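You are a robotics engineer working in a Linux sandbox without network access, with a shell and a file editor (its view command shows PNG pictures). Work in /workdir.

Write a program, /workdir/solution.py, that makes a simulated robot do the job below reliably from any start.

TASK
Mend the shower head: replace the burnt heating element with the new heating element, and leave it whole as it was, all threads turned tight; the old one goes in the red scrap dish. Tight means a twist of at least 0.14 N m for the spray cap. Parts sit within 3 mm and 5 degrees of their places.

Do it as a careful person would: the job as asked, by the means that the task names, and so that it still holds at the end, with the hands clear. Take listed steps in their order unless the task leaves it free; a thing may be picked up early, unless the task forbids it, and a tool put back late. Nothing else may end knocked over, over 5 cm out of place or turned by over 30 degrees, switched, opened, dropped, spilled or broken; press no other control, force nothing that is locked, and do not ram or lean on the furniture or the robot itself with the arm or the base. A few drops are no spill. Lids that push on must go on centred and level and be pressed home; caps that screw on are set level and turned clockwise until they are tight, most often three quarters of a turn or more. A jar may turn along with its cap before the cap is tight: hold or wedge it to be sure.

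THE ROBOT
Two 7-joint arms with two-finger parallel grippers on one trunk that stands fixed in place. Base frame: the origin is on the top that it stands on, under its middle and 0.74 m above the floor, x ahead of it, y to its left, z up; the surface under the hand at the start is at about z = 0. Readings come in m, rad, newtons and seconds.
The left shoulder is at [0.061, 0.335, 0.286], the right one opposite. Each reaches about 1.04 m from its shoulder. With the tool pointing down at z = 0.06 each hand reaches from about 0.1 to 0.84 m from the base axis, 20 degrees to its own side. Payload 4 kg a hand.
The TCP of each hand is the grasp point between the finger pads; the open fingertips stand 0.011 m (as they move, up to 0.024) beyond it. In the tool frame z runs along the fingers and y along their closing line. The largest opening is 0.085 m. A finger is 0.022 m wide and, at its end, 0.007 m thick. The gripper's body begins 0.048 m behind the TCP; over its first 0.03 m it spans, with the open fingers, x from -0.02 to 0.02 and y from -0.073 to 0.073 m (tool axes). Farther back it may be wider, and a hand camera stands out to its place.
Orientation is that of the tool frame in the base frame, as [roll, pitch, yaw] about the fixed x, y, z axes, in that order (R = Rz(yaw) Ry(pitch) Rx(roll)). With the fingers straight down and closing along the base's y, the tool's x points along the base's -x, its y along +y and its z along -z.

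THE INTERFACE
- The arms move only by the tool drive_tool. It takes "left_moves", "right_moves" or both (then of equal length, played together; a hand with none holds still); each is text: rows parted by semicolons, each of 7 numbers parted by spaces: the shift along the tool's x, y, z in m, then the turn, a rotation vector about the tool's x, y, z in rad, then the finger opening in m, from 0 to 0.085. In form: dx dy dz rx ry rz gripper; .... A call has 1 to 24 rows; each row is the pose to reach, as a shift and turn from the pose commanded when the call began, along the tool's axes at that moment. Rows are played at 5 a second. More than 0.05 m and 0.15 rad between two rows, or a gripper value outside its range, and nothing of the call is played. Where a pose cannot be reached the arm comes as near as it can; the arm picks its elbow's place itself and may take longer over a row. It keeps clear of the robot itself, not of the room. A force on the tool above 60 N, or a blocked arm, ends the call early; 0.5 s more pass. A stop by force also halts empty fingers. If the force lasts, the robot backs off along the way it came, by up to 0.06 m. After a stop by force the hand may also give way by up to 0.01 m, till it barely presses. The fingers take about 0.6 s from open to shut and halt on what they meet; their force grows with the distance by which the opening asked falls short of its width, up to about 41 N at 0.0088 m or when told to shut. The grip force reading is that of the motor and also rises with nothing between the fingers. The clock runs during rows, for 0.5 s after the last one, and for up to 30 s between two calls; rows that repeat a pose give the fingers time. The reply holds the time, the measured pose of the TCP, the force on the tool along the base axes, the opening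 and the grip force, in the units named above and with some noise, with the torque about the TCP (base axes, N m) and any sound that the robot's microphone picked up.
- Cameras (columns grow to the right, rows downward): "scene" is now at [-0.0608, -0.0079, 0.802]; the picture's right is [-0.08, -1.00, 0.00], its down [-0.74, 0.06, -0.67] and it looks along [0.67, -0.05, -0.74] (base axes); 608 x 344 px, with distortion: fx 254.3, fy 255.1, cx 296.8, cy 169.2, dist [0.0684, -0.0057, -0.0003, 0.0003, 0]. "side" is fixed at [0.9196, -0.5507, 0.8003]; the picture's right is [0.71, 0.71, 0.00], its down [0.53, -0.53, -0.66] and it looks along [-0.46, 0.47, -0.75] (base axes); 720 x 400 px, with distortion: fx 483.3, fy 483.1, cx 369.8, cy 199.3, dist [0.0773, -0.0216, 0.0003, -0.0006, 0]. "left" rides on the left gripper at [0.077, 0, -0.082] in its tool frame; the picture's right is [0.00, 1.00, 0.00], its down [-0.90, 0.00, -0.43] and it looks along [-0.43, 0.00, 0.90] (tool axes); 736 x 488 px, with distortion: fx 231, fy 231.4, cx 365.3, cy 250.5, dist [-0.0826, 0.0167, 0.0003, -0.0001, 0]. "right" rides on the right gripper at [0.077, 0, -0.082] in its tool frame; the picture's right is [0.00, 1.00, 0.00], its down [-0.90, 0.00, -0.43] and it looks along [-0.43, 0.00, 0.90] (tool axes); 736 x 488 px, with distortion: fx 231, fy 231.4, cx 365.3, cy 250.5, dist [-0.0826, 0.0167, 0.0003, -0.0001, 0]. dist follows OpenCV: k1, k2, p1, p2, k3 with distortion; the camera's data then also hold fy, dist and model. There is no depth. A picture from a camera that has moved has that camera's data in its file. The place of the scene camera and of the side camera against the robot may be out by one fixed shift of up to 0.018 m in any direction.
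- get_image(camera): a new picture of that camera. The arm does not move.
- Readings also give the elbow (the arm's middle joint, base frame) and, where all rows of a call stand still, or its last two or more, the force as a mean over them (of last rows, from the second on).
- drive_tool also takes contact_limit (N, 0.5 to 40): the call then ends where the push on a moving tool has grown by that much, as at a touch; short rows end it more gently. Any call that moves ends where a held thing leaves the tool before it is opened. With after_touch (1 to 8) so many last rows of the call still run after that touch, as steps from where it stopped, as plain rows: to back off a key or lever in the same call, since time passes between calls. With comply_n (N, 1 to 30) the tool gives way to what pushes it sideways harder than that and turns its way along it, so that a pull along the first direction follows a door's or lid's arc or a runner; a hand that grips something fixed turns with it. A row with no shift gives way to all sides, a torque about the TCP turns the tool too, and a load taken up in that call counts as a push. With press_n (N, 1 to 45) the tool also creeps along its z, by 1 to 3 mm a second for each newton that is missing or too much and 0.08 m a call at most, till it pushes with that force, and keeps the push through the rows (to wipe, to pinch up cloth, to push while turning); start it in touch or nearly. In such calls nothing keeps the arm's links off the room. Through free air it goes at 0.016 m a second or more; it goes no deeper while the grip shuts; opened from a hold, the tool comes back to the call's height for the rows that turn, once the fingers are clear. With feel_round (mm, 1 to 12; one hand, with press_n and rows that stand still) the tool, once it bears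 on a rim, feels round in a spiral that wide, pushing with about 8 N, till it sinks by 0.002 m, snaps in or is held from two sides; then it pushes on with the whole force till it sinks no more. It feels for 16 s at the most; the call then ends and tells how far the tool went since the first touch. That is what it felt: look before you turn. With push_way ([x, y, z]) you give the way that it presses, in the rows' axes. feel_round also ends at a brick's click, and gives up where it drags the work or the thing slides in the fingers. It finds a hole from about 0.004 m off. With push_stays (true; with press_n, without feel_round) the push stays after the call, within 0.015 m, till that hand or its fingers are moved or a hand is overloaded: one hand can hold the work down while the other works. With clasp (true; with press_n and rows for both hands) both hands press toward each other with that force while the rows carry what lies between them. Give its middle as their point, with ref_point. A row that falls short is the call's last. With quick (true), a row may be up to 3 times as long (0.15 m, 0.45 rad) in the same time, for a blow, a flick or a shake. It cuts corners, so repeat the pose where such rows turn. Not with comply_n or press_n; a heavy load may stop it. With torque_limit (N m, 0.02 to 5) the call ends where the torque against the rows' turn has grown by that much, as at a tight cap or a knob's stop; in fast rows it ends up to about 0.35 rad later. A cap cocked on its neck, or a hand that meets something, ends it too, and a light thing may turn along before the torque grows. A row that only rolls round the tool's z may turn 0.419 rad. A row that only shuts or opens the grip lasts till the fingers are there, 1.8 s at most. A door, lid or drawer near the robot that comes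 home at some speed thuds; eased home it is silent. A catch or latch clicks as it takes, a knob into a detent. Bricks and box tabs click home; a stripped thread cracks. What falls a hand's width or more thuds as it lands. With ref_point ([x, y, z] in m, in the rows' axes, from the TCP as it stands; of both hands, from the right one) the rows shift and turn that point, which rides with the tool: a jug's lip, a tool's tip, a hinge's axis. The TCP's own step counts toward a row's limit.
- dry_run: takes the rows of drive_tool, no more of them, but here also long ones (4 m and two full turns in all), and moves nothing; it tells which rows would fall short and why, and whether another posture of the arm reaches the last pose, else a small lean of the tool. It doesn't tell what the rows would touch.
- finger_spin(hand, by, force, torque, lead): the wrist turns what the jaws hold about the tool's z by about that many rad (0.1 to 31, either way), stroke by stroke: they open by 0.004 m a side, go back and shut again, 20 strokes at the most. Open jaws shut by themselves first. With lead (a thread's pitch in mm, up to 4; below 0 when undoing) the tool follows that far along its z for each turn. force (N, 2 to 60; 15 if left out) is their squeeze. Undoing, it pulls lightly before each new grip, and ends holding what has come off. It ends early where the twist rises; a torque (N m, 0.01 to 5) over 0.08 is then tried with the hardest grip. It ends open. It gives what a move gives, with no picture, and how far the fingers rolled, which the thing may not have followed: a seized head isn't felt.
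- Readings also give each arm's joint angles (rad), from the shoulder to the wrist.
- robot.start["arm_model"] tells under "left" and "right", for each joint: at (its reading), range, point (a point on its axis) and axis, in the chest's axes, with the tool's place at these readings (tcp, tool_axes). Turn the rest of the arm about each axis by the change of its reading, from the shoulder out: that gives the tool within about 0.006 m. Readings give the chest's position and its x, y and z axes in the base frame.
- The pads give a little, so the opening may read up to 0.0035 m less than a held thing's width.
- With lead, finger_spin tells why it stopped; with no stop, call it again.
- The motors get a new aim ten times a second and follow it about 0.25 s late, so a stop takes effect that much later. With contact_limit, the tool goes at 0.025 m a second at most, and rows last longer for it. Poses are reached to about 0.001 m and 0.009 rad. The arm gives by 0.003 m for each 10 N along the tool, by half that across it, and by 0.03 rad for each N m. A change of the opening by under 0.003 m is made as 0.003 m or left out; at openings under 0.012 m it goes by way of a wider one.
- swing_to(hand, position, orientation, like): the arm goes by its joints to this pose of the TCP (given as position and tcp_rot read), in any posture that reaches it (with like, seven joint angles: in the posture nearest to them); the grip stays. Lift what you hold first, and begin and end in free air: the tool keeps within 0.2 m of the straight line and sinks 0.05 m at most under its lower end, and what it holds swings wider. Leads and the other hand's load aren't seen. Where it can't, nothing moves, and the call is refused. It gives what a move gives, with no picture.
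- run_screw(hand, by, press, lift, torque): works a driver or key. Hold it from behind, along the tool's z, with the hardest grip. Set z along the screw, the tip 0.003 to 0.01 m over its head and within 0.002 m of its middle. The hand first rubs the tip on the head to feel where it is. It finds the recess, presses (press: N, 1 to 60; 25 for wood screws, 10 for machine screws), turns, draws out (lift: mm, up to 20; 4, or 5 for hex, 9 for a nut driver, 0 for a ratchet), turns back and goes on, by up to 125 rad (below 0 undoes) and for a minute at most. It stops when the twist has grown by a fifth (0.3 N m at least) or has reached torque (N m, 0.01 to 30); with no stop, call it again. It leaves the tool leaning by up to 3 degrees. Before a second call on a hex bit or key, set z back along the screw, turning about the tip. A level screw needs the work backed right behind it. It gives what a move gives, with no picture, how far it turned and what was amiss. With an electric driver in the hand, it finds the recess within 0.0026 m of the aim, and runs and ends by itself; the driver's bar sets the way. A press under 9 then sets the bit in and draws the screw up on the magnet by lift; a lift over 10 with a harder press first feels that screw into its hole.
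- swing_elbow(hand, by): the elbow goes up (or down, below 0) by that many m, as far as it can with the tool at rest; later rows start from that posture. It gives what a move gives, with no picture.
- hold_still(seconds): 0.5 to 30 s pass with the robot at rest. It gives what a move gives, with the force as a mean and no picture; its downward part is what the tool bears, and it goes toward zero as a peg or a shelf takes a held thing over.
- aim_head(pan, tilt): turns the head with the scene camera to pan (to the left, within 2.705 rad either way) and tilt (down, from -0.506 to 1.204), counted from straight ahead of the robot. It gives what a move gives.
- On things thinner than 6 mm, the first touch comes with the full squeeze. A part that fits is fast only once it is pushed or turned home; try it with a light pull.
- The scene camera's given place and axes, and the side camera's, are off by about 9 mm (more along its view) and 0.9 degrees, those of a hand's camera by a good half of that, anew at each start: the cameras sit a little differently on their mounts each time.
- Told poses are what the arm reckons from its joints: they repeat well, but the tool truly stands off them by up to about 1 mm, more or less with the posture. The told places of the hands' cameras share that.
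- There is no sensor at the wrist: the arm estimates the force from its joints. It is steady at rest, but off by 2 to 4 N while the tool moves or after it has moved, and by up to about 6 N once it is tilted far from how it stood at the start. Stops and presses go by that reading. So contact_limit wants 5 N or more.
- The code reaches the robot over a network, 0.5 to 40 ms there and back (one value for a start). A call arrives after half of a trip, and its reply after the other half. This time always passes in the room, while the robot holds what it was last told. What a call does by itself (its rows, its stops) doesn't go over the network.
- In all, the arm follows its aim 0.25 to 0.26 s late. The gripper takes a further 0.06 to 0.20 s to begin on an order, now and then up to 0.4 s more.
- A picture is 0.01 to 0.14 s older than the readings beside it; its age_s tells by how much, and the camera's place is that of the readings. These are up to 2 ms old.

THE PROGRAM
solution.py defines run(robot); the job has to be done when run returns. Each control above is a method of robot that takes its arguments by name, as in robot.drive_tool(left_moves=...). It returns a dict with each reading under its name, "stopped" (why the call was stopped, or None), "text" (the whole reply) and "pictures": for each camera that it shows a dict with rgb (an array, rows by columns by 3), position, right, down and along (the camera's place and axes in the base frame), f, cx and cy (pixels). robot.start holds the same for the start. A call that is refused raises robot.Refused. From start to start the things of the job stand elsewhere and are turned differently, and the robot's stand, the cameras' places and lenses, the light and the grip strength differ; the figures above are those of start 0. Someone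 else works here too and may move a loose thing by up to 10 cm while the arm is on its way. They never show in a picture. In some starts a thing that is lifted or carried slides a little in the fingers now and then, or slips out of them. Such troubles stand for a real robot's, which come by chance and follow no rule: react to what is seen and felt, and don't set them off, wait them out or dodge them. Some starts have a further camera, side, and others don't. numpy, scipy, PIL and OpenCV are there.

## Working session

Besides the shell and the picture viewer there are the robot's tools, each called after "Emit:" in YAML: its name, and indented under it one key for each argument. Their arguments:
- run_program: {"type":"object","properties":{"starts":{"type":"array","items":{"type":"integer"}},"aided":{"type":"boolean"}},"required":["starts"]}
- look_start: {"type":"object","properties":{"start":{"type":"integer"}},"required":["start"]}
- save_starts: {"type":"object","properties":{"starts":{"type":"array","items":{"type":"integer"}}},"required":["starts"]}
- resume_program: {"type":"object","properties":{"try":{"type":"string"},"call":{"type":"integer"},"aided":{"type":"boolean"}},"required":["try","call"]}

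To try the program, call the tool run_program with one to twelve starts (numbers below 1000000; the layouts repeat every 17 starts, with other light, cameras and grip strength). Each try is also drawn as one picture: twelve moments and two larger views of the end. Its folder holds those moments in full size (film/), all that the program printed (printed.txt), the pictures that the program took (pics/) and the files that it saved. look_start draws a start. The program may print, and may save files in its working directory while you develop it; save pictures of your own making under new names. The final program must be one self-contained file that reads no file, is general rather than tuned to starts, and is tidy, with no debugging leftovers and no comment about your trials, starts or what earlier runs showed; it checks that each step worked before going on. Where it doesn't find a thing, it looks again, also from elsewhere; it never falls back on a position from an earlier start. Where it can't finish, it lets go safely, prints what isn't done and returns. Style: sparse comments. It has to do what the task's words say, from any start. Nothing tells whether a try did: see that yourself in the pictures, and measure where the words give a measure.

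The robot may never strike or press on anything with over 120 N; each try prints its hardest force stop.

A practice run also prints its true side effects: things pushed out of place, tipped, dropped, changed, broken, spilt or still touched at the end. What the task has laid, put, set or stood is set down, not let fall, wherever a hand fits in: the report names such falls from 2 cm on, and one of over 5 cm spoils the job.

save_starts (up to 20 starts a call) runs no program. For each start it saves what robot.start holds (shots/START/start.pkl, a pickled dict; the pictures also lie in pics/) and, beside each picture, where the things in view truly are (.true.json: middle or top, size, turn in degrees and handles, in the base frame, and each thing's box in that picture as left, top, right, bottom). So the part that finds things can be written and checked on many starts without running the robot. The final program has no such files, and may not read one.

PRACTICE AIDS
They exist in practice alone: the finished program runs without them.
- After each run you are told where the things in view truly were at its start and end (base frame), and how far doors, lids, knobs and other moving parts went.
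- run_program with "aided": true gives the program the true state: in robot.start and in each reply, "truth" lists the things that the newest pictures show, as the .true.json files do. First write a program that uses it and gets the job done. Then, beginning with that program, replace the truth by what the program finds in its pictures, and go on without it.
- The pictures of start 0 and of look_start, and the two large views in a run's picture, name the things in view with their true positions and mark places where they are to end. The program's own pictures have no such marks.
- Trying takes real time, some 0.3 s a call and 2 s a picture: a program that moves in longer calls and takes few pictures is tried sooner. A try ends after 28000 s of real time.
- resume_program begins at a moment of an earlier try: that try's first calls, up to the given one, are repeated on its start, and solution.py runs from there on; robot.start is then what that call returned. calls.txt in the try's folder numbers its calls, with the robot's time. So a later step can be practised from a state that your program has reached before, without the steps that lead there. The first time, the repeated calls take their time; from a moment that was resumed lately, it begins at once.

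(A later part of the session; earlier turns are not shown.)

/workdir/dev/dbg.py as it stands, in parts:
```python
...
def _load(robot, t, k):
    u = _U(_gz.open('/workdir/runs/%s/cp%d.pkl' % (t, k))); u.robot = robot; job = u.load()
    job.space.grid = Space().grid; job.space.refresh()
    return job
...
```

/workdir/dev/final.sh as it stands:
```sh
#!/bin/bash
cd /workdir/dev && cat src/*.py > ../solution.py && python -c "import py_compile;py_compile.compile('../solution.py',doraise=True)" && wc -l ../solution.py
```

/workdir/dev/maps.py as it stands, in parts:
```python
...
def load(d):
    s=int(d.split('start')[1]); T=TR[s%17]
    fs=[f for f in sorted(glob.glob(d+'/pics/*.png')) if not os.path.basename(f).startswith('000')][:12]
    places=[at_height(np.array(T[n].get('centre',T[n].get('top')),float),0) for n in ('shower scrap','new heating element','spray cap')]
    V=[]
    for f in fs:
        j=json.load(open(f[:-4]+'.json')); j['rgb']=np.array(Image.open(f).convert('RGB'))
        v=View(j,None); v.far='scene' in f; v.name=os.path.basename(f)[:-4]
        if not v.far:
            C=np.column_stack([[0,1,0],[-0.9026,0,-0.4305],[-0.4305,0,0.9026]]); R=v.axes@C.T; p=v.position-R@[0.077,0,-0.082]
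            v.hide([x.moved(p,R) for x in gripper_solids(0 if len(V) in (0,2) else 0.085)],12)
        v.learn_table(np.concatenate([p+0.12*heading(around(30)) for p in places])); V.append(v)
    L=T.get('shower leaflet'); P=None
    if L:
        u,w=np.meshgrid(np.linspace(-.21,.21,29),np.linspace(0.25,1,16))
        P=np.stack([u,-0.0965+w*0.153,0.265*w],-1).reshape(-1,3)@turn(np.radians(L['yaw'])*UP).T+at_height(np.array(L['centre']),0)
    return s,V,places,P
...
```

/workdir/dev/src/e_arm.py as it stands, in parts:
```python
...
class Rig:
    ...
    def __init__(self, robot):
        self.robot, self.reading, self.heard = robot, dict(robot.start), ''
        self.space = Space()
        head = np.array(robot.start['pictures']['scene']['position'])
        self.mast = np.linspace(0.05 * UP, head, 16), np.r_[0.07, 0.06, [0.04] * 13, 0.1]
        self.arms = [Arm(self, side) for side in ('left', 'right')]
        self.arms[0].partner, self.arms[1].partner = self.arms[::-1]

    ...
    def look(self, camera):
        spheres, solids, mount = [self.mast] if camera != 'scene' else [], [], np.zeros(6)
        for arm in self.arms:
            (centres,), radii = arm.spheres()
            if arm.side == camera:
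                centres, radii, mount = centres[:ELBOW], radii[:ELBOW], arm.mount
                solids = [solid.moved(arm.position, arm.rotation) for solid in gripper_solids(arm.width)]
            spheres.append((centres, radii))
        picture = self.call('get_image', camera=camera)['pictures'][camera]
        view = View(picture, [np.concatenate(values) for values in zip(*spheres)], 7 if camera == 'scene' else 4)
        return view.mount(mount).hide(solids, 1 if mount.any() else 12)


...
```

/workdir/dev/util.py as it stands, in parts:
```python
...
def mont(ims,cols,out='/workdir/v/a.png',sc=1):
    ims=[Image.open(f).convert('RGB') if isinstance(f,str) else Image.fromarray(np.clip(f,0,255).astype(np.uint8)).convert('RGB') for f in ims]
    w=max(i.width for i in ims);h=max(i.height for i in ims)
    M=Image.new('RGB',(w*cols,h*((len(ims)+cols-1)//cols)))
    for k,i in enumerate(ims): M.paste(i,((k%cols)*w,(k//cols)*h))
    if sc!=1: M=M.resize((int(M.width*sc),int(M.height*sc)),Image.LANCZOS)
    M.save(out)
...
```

Emit:
run_program:
  starts: [272,273,274,275,276,277,278,279,280,281,284,286]

```text
start 272: the program ran to its end; ended at 676 s after 454 calls; force stops 0; side effects: none; picture: runs/085_start272/film.png
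truly, at the start (base frame, m): shower body middle [0.615, -0.154, 0.033], turned 38.0 degrees; new heating element middle [0.841, -0.154, 0.026], turned 24.0 degrees; spray cap middle [0.633, -0.14, 0.084], turned 38.0 degrees; shower scrap top [0.431, -0.183, 0.004], turned 6.0 degrees; red scrap dish middle [0.431, -0.183, 0.013], turned 6.0 degrees; shower leaflet middle [0.665, 0.151, 0.133], turned -11.0 degrees
truly, at the end (base frame, m): shower body middle [0.616, -0.154, 0.033], turned 38.0 degrees; new heating element middle [0.634, -0.14, 0.058], turned 38.0 degrees; spray cap middle [0.634, -0.14, 0.084], turned 35.0 degrees; burnt heating element middle [0.43, -0.185, 0.026], turned 67.0 degrees; shower scrap top [0.431, -0.183, 0.004], turned 6.0 degrees
truly, parts that move: kitchen light switch slides from 0 (shut) to 4 (open) mm: -0 at the start, -0 to -0 on the way, -0 at the end
The new element is in, the shower head is shut tight and the burnt element is in the dish.

start 273: the program ran to its end; ended at 531 s after 365 calls; force stops 0; side effects: none; picture: runs/085_start273/film.png
truly, at the start (base frame, m): shower body middle [0.237, 0.089, 0.033], turned 75.0 degrees; new heating element middle [0.234, 0.324, 0.026], turned 68.0 degrees; spray cap middle [0.243, 0.111, 0.084], turned 75.0 degrees; shower scrap top [0.169, -0.114, 0.004], turned 90.0 degrees; red scrap dish middle [0.169, -0.114, 0.013], turned 90.0 degrees; small green tray middle [0.234, 0.324, 0.006], turned 68.0 degrees
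truly, at the end (base frame, m): shower body middle [0.241, 0.091, 0.033], turned 77.0 degrees; new heating element middle [0.246, 0.113, 0.058], turned 77.0 degrees; spray cap middle [0.246, 0.113, 0.084], turned 74.0 degrees; burnt heating element middle [0.17, -0.113, 0.026], turned 68.0 degrees; shower scrap top [0.169, -0.114, 0.004], turned 90.0 degrees
The new element is in, the shower head is shut tight and the burnt element is in the dish.

start 274: the program ran to its end; ended at 763 s after 486 calls; force stops 0; side effects: none; picture: runs/085_start274/film.png
truly, at the start (base frame, m): shower body middle [0.577, -0.024, 0.033], turned 31.0 degrees; new heating element middle [0.673, 0.204, 0.026], turned 10.0 degrees; spray cap middle [0.596, -0.012, 0.084], turned 31.0 degrees; shower scrap top [0.363, -0.089, 0.004], turned 55.0 degrees; shower leaflet middle [0.308, 0.275, 0.133], turned 32.0 degrees; red scrap dish middle [0.363, -0.089, 0.013], turned 55.0 degrees; small green tray middle [0.673, 0.204, 0.006], turned 10.0 degrees
truly, at the end (base frame, m): shower body middle [0.577, -0.024, 0.033], turned 31.0 degrees; new heating element middle [0.597, -0.012, 0.058], turned 31.0 degrees; spray cap middle [0.597, -0.012, 0.084], turned 27.0 degrees; burnt heating element middle [0.363, -0.091, 0.026], turned 68.0 degrees; shower scrap top [0.363, -0.089, 0.004], turned 55.0 degrees
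truly, parts that move: syrup box flap turns from 0 (shut) to 150 (open) degrees: 4 at the start, 4 to 4 on the way, 4 at the end
Trouble: the heating chamber slipped out.
The new element is in, the shower head is shut tight and the burnt element is in the dish.

start 275: the program ran to its end; ended at 916 s after 414 calls; force stops 0; side effects: shower scrap was pushed out of place; picture: runs/085_start275/film.png
truly, at the start (base frame, m): shower body middle [0.534, -0.041, 0.033], turned 24.0 degrees; new heating element middle [0.663, 0.177, 0.026], turned 49.0 degrees; spray cap middle [0.555, -0.032, 0.084], turned 24.0 degrees; shower scrap top [0.375, -0.134, 0.004], turned 45.0 degrees; shower leaflet middle [0.319, 0.283, 0.133], turned 39.0 degrees; red scrap dish middle [0.375, -0.134, 0.013], turned 45.0 degrees; small green tray middle [0.663, 0.177, 0.006], turned 49.0 degrees
truly, at the end (base frame, m): shower body middle [0.375, 0.029, 0.033], turned 13.0 degrees; baffle disc middle [0.51, -0.076, 0.008], turned 9.0 degrees; new heating element middle [0.57, 0.001, 0.022], turned 48.0 degrees; heating chamber middle [0.306, -0.25, 0.022], turned -68.0 degrees; spray cap middle [0.225, -0.089, 0.028], turned -15.0 degrees; burnt heating element middle [0.397, 0.035, 0.058], turned 13.0 degrees; shower scrap top [0.371, -0.206, 0.004], turned 22.0 degrees
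truly, parts that move: syrup box flap turns from 0 (shut) to 150 (open) degrees: 4 at the start, 4 to 4 on the way, 4 at the end; kitchen light switch slides from 0 (shut) to 4 (open) mm: -0 at the start, -0 to -0 on the way, -0 at the end
Trouble: the shower head slipped out.
Trouble: the spray cap slipped out.
Trouble: there is nothing to set the heating chamber on.
Trouble: there is nothing to set the heating chamber on.
Trouble: there is nothing to set the heating chamber on.
Trouble: there is nothing to set the heating chamber on.
Trouble: there is nothing to set the heating chamber on.
Trouble: there is nothing to set the heating chamber on.
Stopped because there is nothing to set the heating chamber on. Not done: take out the heating chamber; take out the burnt element; put in the new element; put in the heating chamber; put in the baffle disc; put in the spray cap; put the shower head back; clear the hands

start 276: the program ran to its end; ended at 657 s after 444 calls; force stops 0; side effects: none; picture: runs/085_start276/film.png
truly, at the start (base frame, m): shower body middle [0.611, -0.252, 0.033], turned -39.0 degrees; new heating element middle [0.872, -0.235, 0.026], turned 29.0 degrees; spray cap middle [0.629, -0.266, 0.084], turned -39.0 degrees; shower scrap top [0.428, -0.21, 0.004], turned 8.0 degrees; shower leaflet middle [0.672, 0.142, 0.133], turned -8.0 degrees; red scrap dish middle [0.428, -0.21, 0.013], turned 8.0 degrees
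truly, at the end (base frame, m): shower body middle [0.612, -0.253, 0.033], turned -38.0 degrees; new heating element middle [0.629, -0.267, 0.058], turned -38.0 degrees; spray cap middle [0.629, -0.267, 0.084], turned -43.0 degrees; burnt heating element middle [0.429, -0.212, 0.026], turned -45.0 degrees; shower scrap top [0.428, -0.21, 0.004], turned 8.0 degrees
truly, parts that move: kitchen light switch slides from 0 (shut) to 4 (open) mm: -0 at the start, -0 to -0 on the way, -0 at the end
The new element is in, the shower head is shut tight and the burnt element is in the dish.

start 277: the program ran to its end; ended at 617 s after 425 calls; force stops 0; side effects: none; picture: runs/085_start277/film.png
truly, at the start (base frame, m): shower body middle [0.539, -0.006, 0.033], turned 37.0 degrees; new heating element middle [0.694, 0.209, 0.026], turned 47.0 degrees; spray cap middle [0.557, 0.008, 0.084], turned 37.0 degrees; shower scrap top [0.354, -0.084, 0.004], turned 54.0 degrees; shower leaflet middle [0.328, 0.284, 0.133], turned 46.0 degrees; red scrap dish middle [0.354, -0.084, 0.013], turned 54.0 degrees; small green tray middle [0.694, 0.209, 0.006], turned 47.0 degrees
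truly, at the end (base frame, m): shower body middle [0.539, -0.006, 0.033], turned 37.0 degrees; new heating element middle [0.557, 0.008, 0.058], turned 37.0 degrees; spray cap middle [0.557, 0.008, 0.084], turned 35.0 degrees; burnt heating element middle [0.357, -0.082, 0.026], turned 22.0 degrees; shower scrap top [0.354, -0.084, 0.004], turned 54.0 degrees
truly, parts that move: syrup box flap turns from 0 (shut) to 150 (open) degrees: 4 at the start, 4 to 4 on the way, 4 at the end
The new element is in, the shower head is shut tight and the burnt element is in the dish.

start 278: the program ran to its end; ended at 667 s after 438 calls; force stops 0; side effects: none; picture: runs/085_start278/film.png
truly, at the start (base frame, m): shower body middle [0.639, -0.152, 0.033], turned -9.0 degrees; new heating element middle [0.88, -0.184, 0.026], turned 11.0 degrees; spray cap middle [0.661, -0.156, 0.084], turned -9.0 degrees; shower scrap top [0.446, -0.186, 0.004], turned -6.0 degrees; red scrap dish middle [0.446, -0.186, 0.013], turned -6.0 degrees; shower leaflet middle [0.682, 0.169, 0.133], turned 8.0 degrees
truly, at the end (base frame, m): shower body middle [0.638, -0.152, 0.033], turned -9.0 degrees; new heating element middle [0.661, -0.156, 0.058], turned -9.0 degrees; spray cap middle [0.661, -0.156, 0.084], turned -9.0 degrees; burnt heating element middle [0.448, -0.185, 0.026], turned 45.0 degrees; shower scrap top [0.446, -0.186, 0.004], turned -6.0 degrees
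truly, parts that move: kitchen light switch slides from 0 (shut) to 4 (open) mm: -0 at the start, -0 to -0 on the way, -0 at the end
The new element is in, the shower head is shut tight and the burnt element is in the dish.

start 279: the program ran to its end; ended at 617 s after 410 calls; force stops 0; side effects: none; picture: runs/085_start279/film.png
truly, at the start (base frame, m): shower body middle [0.325, 0.27, 0.033], turned 123.0 degrees; new heating element middle [0.203, 0.498, 0.026], turned 64.0 degrees; spray cap middle [0.312, 0.289, 0.084], turned 123.0 degrees; shower scrap top [0.207, 0.074, 0.004], turned 93.0 degrees; red scrap dish middle [0.207, 0.074, 0.013], turned 93.0 degrees; small green tray middle [0.203, 0.498, 0.006], turned 64.0 degrees
truly, at the end (base frame, m): shower body middle [0.324, 0.269, 0.033], turned 112.0 degrees; new heating element middle [0.315, 0.29, 0.058], turned 112.0 degrees; spray cap middle [0.315, 0.29, 0.084], turned 109.0 degrees; burnt heating element middle [0.207, 0.076, 0.026], turned 90.0 degrees; shower scrap top [0.207, 0.074, 0.004], turned 93.0 degrees
The new element is in, the shower head is shut tight and the burnt element is in the dish.

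start 280: the program ran to its end; ended at 621 s after 415 calls; force stops 0; side effects: none; picture: runs/085_start280/film.png
truly, at the start (base frame, m): shower body middle [0.616, -0.266, 0.033], turned -40.0 degrees; new heating element middle [0.829, -0.216, 0.026], turned 9.0 degrees; spray cap middle [0.634, -0.281, 0.084], turned -40.0 degrees; shower scrap top [0.426, -0.194, 0.004], turned 4.0 degrees; shower leaflet middle [0.654, 0.193, 0.133], turned 18.0 degrees; red scrap dish middle [0.426, -0.194, 0.013], turned 4.0 degrees
truly, at the end (base frame, m): shower body middle [0.616, -0.266, 0.033], turned -41.0 degrees; new heating element middle [0.634, -0.281, 0.058], turned -41.0 degrees; spray cap middle [0.634, -0.281, 0.084], turned -42.0 degrees; burnt heating element middle [0.425, -0.195, 0.026], turned 45.0 degrees; shower scrap top [0.426, -0.194, 0.004], turned 4.0 degrees
truly, parts that move: kitchen light switch slides from 0 (shut) to 4 (open) mm: -0 at the start, -0 to -0 on the way, -0 at the end
The new element is in, the shower head is shut tight and the burnt element is in the dish.

start 281: the program ran to its end; ended at 643 s after 426 calls; force stops 0; side effects: none; picture: runs/085_start281/film.png
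truly, at the start (base frame, m): shower body middle [0.663, -0.21, 0.033], turned 1.0 degrees; new heating element middle [0.879, -0.189, 0.026], turned -7.0 degrees; spray cap middle [0.685, -0.21, 0.084], turned 1.0 degrees; shower scrap top [0.427, -0.2, 0.004], turned 3.0 degrees; shower leaflet middle [0.661, 0.126, 0.133], turned -10.0 degrees; red scrap dish middle [0.427, -0.2, 0.013], turned 3.0 degrees
truly, at the end (base frame, m): shower body middle [0.662, -0.21, 0.033], turned 1.0 degrees; new heating element middle [0.685, -0.209, 0.058], turned 1.0 degrees; spray cap middle [0.685, -0.209, 0.084], turned 0.0 degrees; burnt heating element middle [0.425, -0.202, 0.026], turned 45.0 degrees; shower scrap top [0.427, -0.2, 0.004], turned 3.0 degrees
truly, parts that move: kitchen light switch slides from 0 (shut) to 4 (open) mm: -0 at the start, -0 to -0 on the way, -0 at the end
The new element is in, the shower head is shut tight and the burnt element is in the dish.

start 284: the program ran to its end; ended at 607 s after 404 calls; force stops 0; side effects: none; picture: runs/085_start284/film.png
truly, at the start (base frame, m): shower body middle [0.616, -0.155, 0.033], turned 5.0 degrees; new heating element middle [0.816, -0.164, 0.026], turned -4.0 degrees; spray cap middle [0.639, -0.153, 0.084], turned 5.0 degrees; shower scrap top [0.422, -0.22, 0.004], turned -1.0 degrees; red scrap dish middle [0.422, -0.22, 0.013], turned -1.0 degrees; shower leaflet middle [0.695, 0.164, 0.133], turned -2.0 degrees
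truly, at the end (base frame, m): shower body middle [0.617, -0.155, 0.033], turned 5.0 degrees; new heating element middle [0.639, -0.153, 0.058], turned 5.0 degrees; spray cap middle [0.639, -0.153, 0.084], turned 2.0 degrees; burnt heating element middle [0.424, -0.221, 0.026], turned -23.0 degrees; shower scrap top [0.422, -0.22, 0.004], turned -1.0 degrees
truly, parts that move: kitchen light switch slides from 0 (shut) to 4 (open) mm: -0 at the start, -0 to -0 on the way, -0 at the end
The new element is in, the shower head is shut tight and the burnt element is in the dish.

start 286: the program ran to its end; ended at 598 s after 387 calls; force stops 0; side effects: none; picture: runs/085_start286/film.png
truly, at the start (base frame, m): shower body middle [0.463, 0.042, 0.033], turned 75.0 degrees; new heating element middle [0.65, 0.172, 0.026], turned 50.0 degrees; spray cap middle [0.469, 0.063, 0.084], turned 75.0 degrees; shower scrap top [0.389, -0.146, 0.004], turned 41.0 degrees; shower leaflet middle [0.3, 0.291, 0.133], turned 40.0 degrees; red scrap dish middle [0.389, -0.146, 0.013], turned 41.0 degrees; small green tray middle [0.65, 0.172, 0.006], turned 50.0 degrees
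truly, at the end (base frame, m): shower body middle [0.464, 0.041, 0.033], turned 66.0 degrees; new heating element middle [0.474, 0.061, 0.058], turned 66.0 degrees; spray cap middle [0.474, 0.061, 0.084], turned 64.0 degrees; burnt heating element middle [0.39, -0.145, 0.026], turned 67.0 degrees; shower scrap top [0.389, -0.146, 0.004], turned 41.0 degrees
truly, parts that move: syrup box flap turns from 0 (shut) to 150 (open) degrees: 4 at the start, 4 to 4 on the way, 4 at the end
The new element is in, the shower head is shut tight and the burnt element is in the dish.
```

```bash
cd /workdir/dev; python - <<'E'
from util import *
import os
d='/workdir/runs/085_start275/'
fs=[f for f in sorted(glob.glob(d+'pics/*.png')) if '000_' not in f]
calls=[l.split() for l in open(d+'calls.txt') if 'get_image' in l]
print(len(fs),len(calls))
ims=[]
for k,(f,c) in enumerate(zip(fs,calls)):
    if k>=len(fs)-30:
        im=np.array(Image.open(f).convert('RGB').resize((392,260))); cv2.putText(im,c[0]+' '+os.path.basename(f)[:-4],(2,14),0,.5,(255,255,0)); ims.append(im)
        print(c[0],os.path.basename(f),json.load(open(f[:-4]+'.json'))['position'])
mont(ims,5)
E
```

```text
87 87
212 250_right.png [0.4088, -0.3372, 0.1503]
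214 252_right.png [0.2813, -0.2977, 0.1502]
216 254_right.png [0.4228, -0.1857, 0.1506]
226 265_left.png [0.4548, -0.2514, 0.2152]
233 272_left.png [0.4553, -0.2533, 0.2118]
241 280_right.png [0.4947, -0.283, 0.1799]
257 297_right.png [0.4989, -0.2202, 0.1569]
262 302_right.png [0.2498, -0.0045, 0.1778]
269 310_right.png [0.2299, -0.0939, 0.1834]
279 320_right.png [0.2498, -0.1148, 0.1789]
281 322_right.png [0.2805, -0.1445, 0.1775]
288 329_right.png [0.4474, 0.0254, 0.234]
298 339_right.png [0.4743, 0.0176, 0.2294]
301 342_right.png [0.5863, -0.094, 0.1436]
310 352_right.png [0.4667, -0.0014, 0.2107]
316 358_right.png [0.4668, -0.0012, 0.2106]
324 366_right.png [0.4668, -0.0012, 0.2109]
353 396_right.png [0.3973, -0.2793, 0.1697]
363 407_right.png [0.3974, -0.279, 0.1942]
365 409_right.png [0.3977, -0.2788, 0.1703]
371 415_right.png [0.398, -0.2784, 0.1955]
373 417_right.png [0.3974, -0.2781, 0.17]
379 423_right.png [0.3982, -0.2788, 0.1957]
381 425_right.png [0.3973, -0.2778, 0.1709]
387 431_right.png [0.3981, -0.2795, 0.1949]
389 433_right.png [0.3979, -0.2786, 0.1709]
395 439_right.png [0.3982, -0.279, 0.1946]
397 441_right.png [0.3975, -0.2789, 0.1706]
403 448_right.png [0.3976, -0.2791, 0.1948]
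405 450_right.png [0.3974, -0.2788, 0.1696]
```

View /workdir/v/a.png

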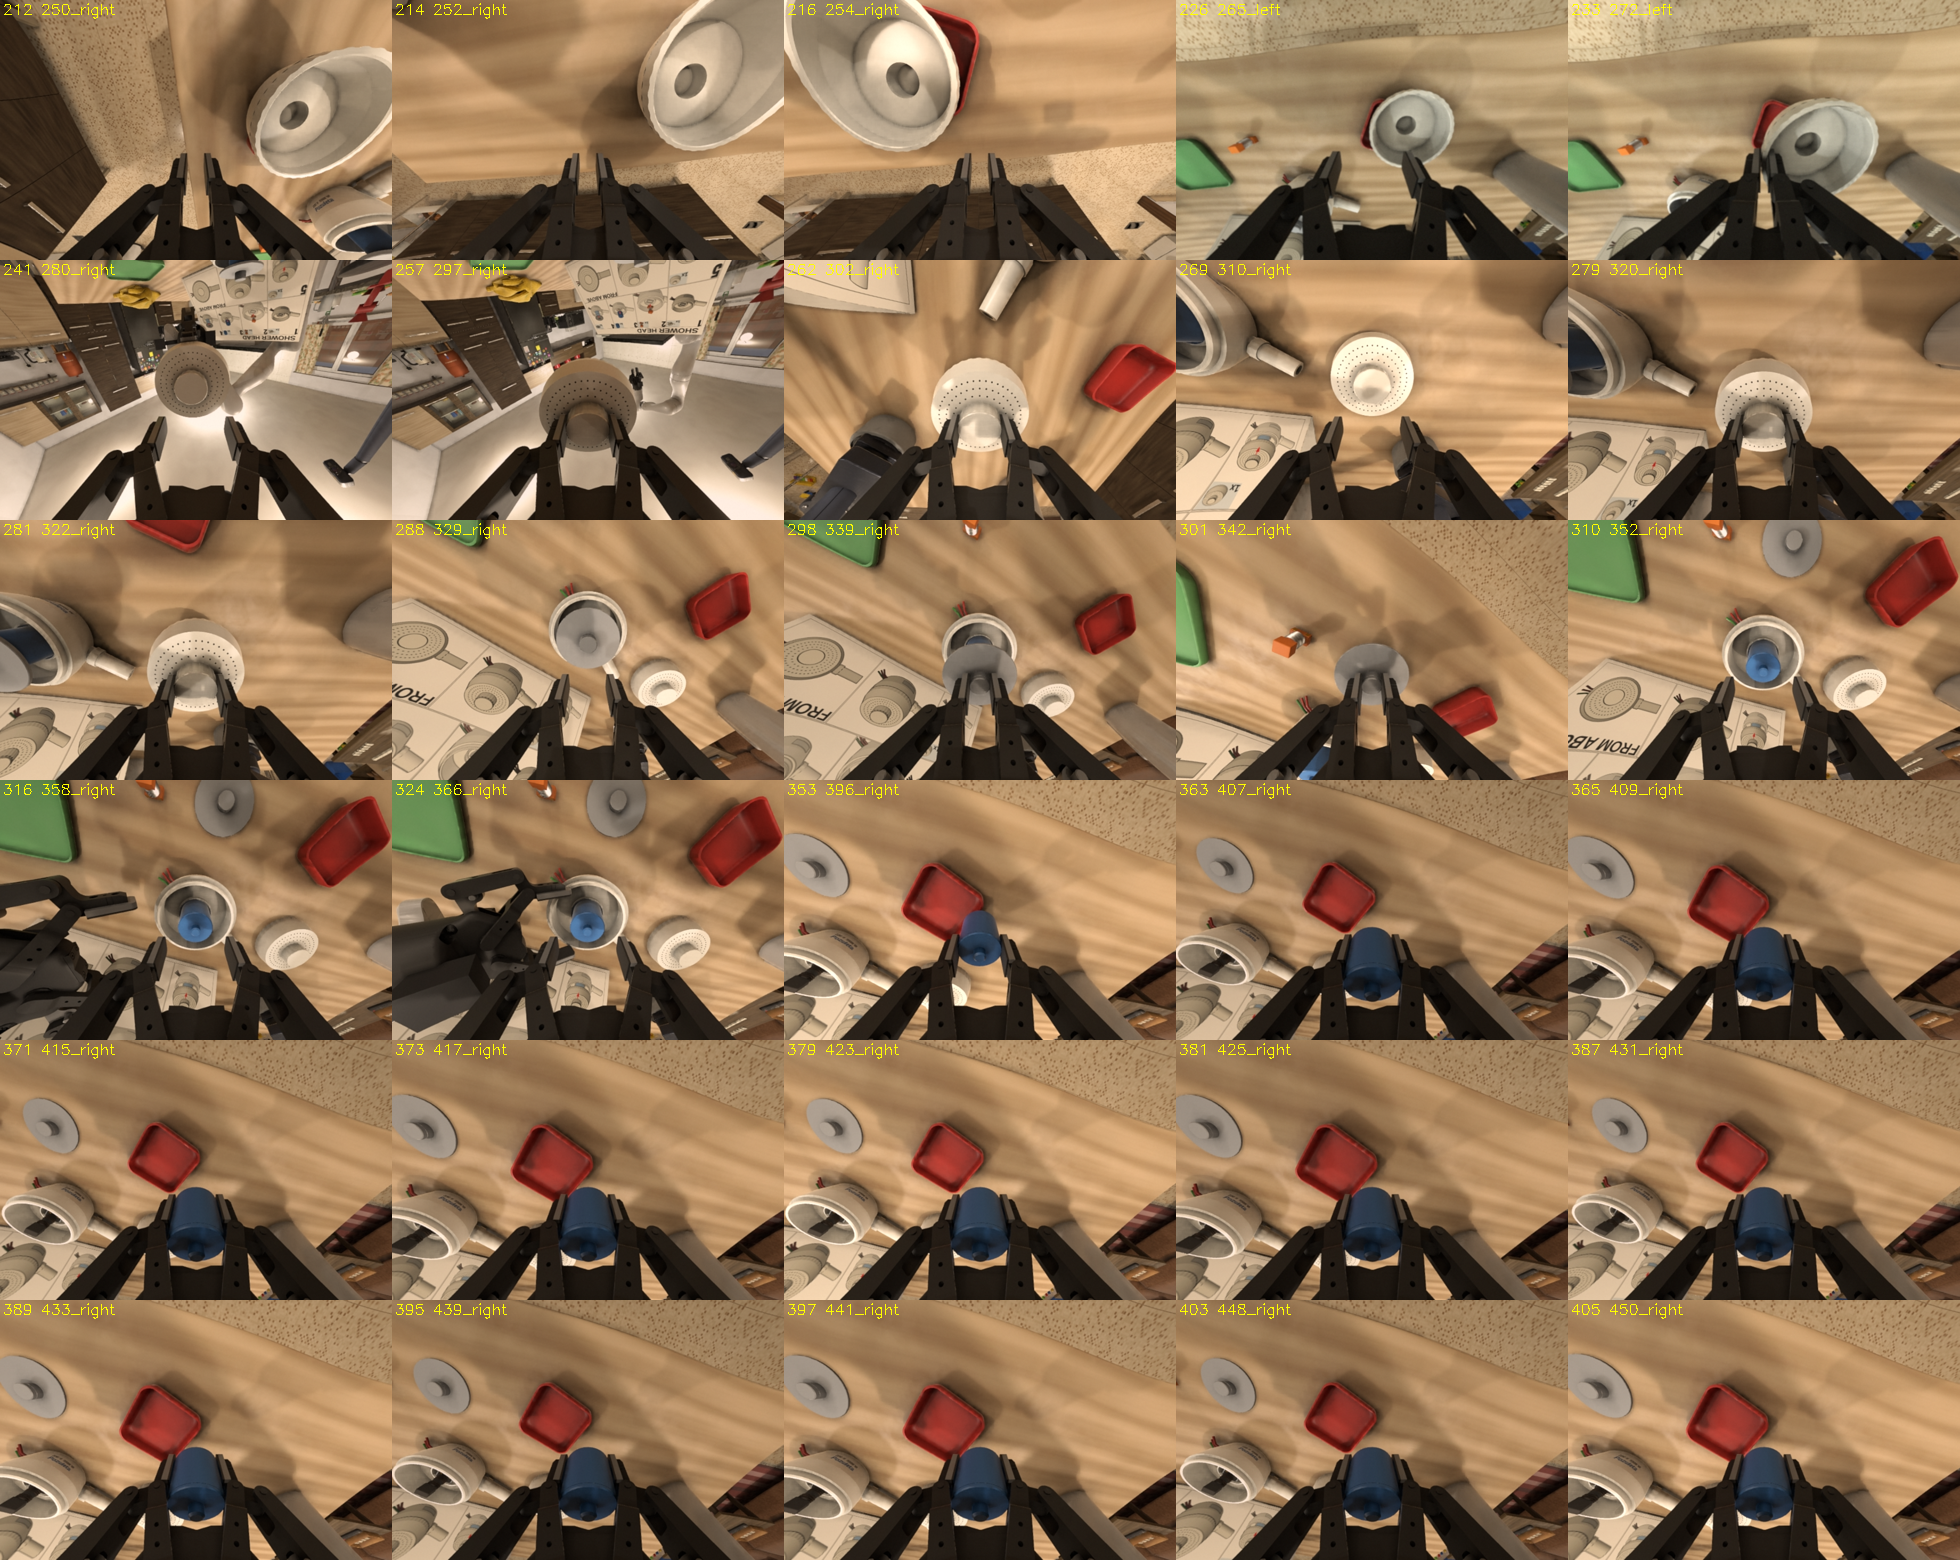

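```bash
cd /workdir/dev; cat > film.py <<'E'
from util import *
import os,sys
d='/workdir/runs/%s/'%sys.argv[1]; a,b=map(int,sys.argv[2:4])
fs=[f for f in sorted(glob.glob(d+'pics/*.png')) if '/000_' not in f]
calls=[l.split() for l in open(d+'calls.txt') if 'get_image' in l][-len(fs):]
ims=[]
for f,c in zip(fs,calls):
    if a<=int(c[0])<=b:
        im=np.array(Image.open(f).convert('RGB').resize((392,260))); cv2.putText(im,c[0]+' '+os.path.basename(f)[:-4]+' %.2f %.2f %.2f'%tuple(json.load(open(f[:-4]+'.json'))['position']),(2,14),0,.5,(255,255,0)); ims.append(im)
mont(ims[::int(sys.argv[4]) if sys.argv[4:] else 1],4)
E
python film.py 085_start275 170 211; sed -n '196,210p;353,364p' ../runs/085_start275/calls.txt | tr '\n' ';'; cat > ../solution.py <<'E'
def run(robot):
    r=robot.start
    print(r['right_position'],r['right_force'],r['right_grip_width'],r['right_grasp_force'])
    for k in range(6):
        r=robot.drive_tool(right_moves='; '.join('0 0 %.4f 0 0 0 0'%(0.002*i) for i in range(1,9)),contact_limit=5)
        print((r['stopped'] or '')[:18],r['right_position'],r['right_force'],r['right_grip_width'],r['right_grasp_force'])
    raise SystemExit('probe')
E
```

```text
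196 488.5 s swing_to;197 488.5 s get_image;198 502.7 s swing_to;199 502.7 s get_image;200 517.3 s swing_to;201 517.3 s get_image;202 519.6 s swing_to;203 519.6 s get_image;204 563.5 s swing_to;205 563.6 s get_image;206 578.1 s swing_to;207 578.1 s get_image;208 580.5 s swing_to;209 580.5 s get_image;210 617.8 s swing_to;353 844.3 s get_image;354 845.1 s drive_tool;355 849.0 s drive_tool;356 850.3 s drive_tool;357 851.6 s drive_tool;358 852.9 s drive_tool;359 854.2 s drive_tool;360 855.5 s drive_tool;361 857.0 s drive_tool;362 857.9 s drive_tool;363 857.9 s get_image;364 858.8 s drive_tool;
```

View /workdir/v/a.png

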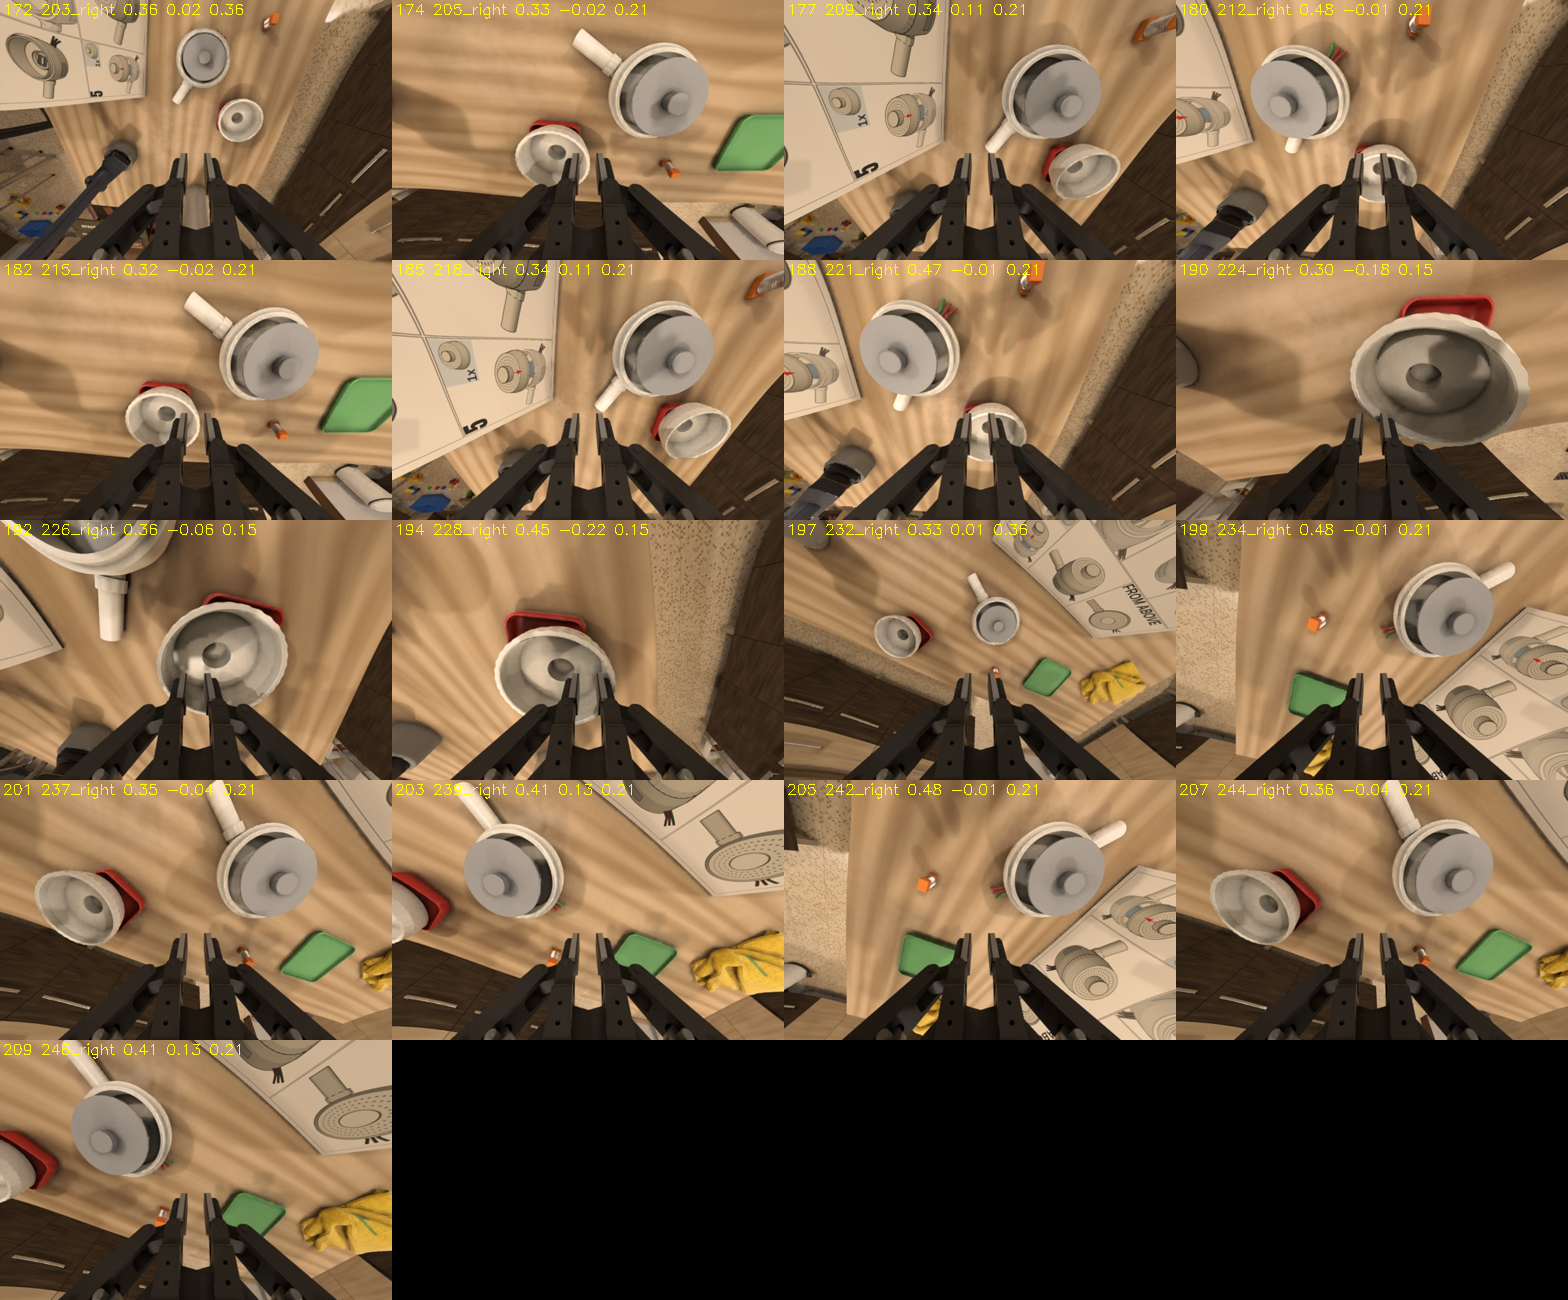

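Emit:
resume_program:
  try: "085_start275"
  call: 354

```text
start 275: the program crashed; ended at 853 s after 6 calls; force stops 0; side effects: shower scrap was pushed out of place; shower cup is still touched; picture: runs/086_start275/film.png
truly, at the start (base frame, m): shower body middle [0.534, -0.041, 0.033], turned 24.0 degrees; new heating element middle [0.663, 0.177, 0.026], turned 49.0 degrees; spray cap middle [0.555, -0.032, 0.084], turned 24.0 degrees; shower scrap top [0.375, -0.134, 0.004], turned 45.0 degrees; shower leaflet middle [0.319, 0.283, 0.133], turned 39.0 degrees; red scrap dish middle [0.375, -0.134, 0.013], turned 45.0 degrees; small green tray middle [0.663, 0.177, 0.006], turned 49.0 degrees
truly, at the end (base frame, m): shower body middle [0.375, 0.029, 0.033], turned 13.0 degrees; baffle disc middle [0.51, -0.076, 0.008], turned 9.0 degrees; new heating element middle [0.57, 0.001, 0.022], turned 48.0 degrees; heating chamber middle [0.328, -0.238, 0.053], turned 12.0 degrees; spray cap middle [0.225, -0.089, 0.028], turned -15.0 degrees; burnt heating element middle [0.397, 0.035, 0.058], turned 13.0 degrees; shower scrap top [0.373, -0.206, 0.004], turned 22.0 degrees; red scrap dish middle [0.373, -0.206, 0.013], turned 22.0 degrees
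truly, parts that move: kitchen light switch slides from 0 (shut) to 4 (open) mm: -0 at the start, -0 to -0 on the way, -0 at the end
[0.3298, -0.2392, 0.0771] [-4.4, -3.3, 28.2] 0.044 45.6
 [0.3309, -0.2396, 0.0624] [-3.3, -2.8, 31.8] 0.044 45.5
stopped in row 7 ( [0.3303, -0.2388, 0.0508] [0.6, -0.2, -0.3] 0.044 45.3
stopped in row 3 ( [0.33, -0.2393, 0.0495] [0.5, -3.1, 0.1] 0.044 45.1
stopped in row 2 ( [0.33, -0.2393, 0.0495] [-0.7, -2.7, -0.2] 0.044 45.2
stopped in row 3 ( [0.3301, -0.2392, 0.0495] [-0.3, -1.4, 1.1] 0.044 44.8
stopped in row 3 ( [0.3301, -0.2391, 0.0495] [0.2, 0.3, 0.6] 0.044 45.3
probe
```

```bash
cd /workdir/dev; ./final.sh; cmp ../solution.py solution_085.py && echo restored
```

```text
1901 ../solution.py
restored
```

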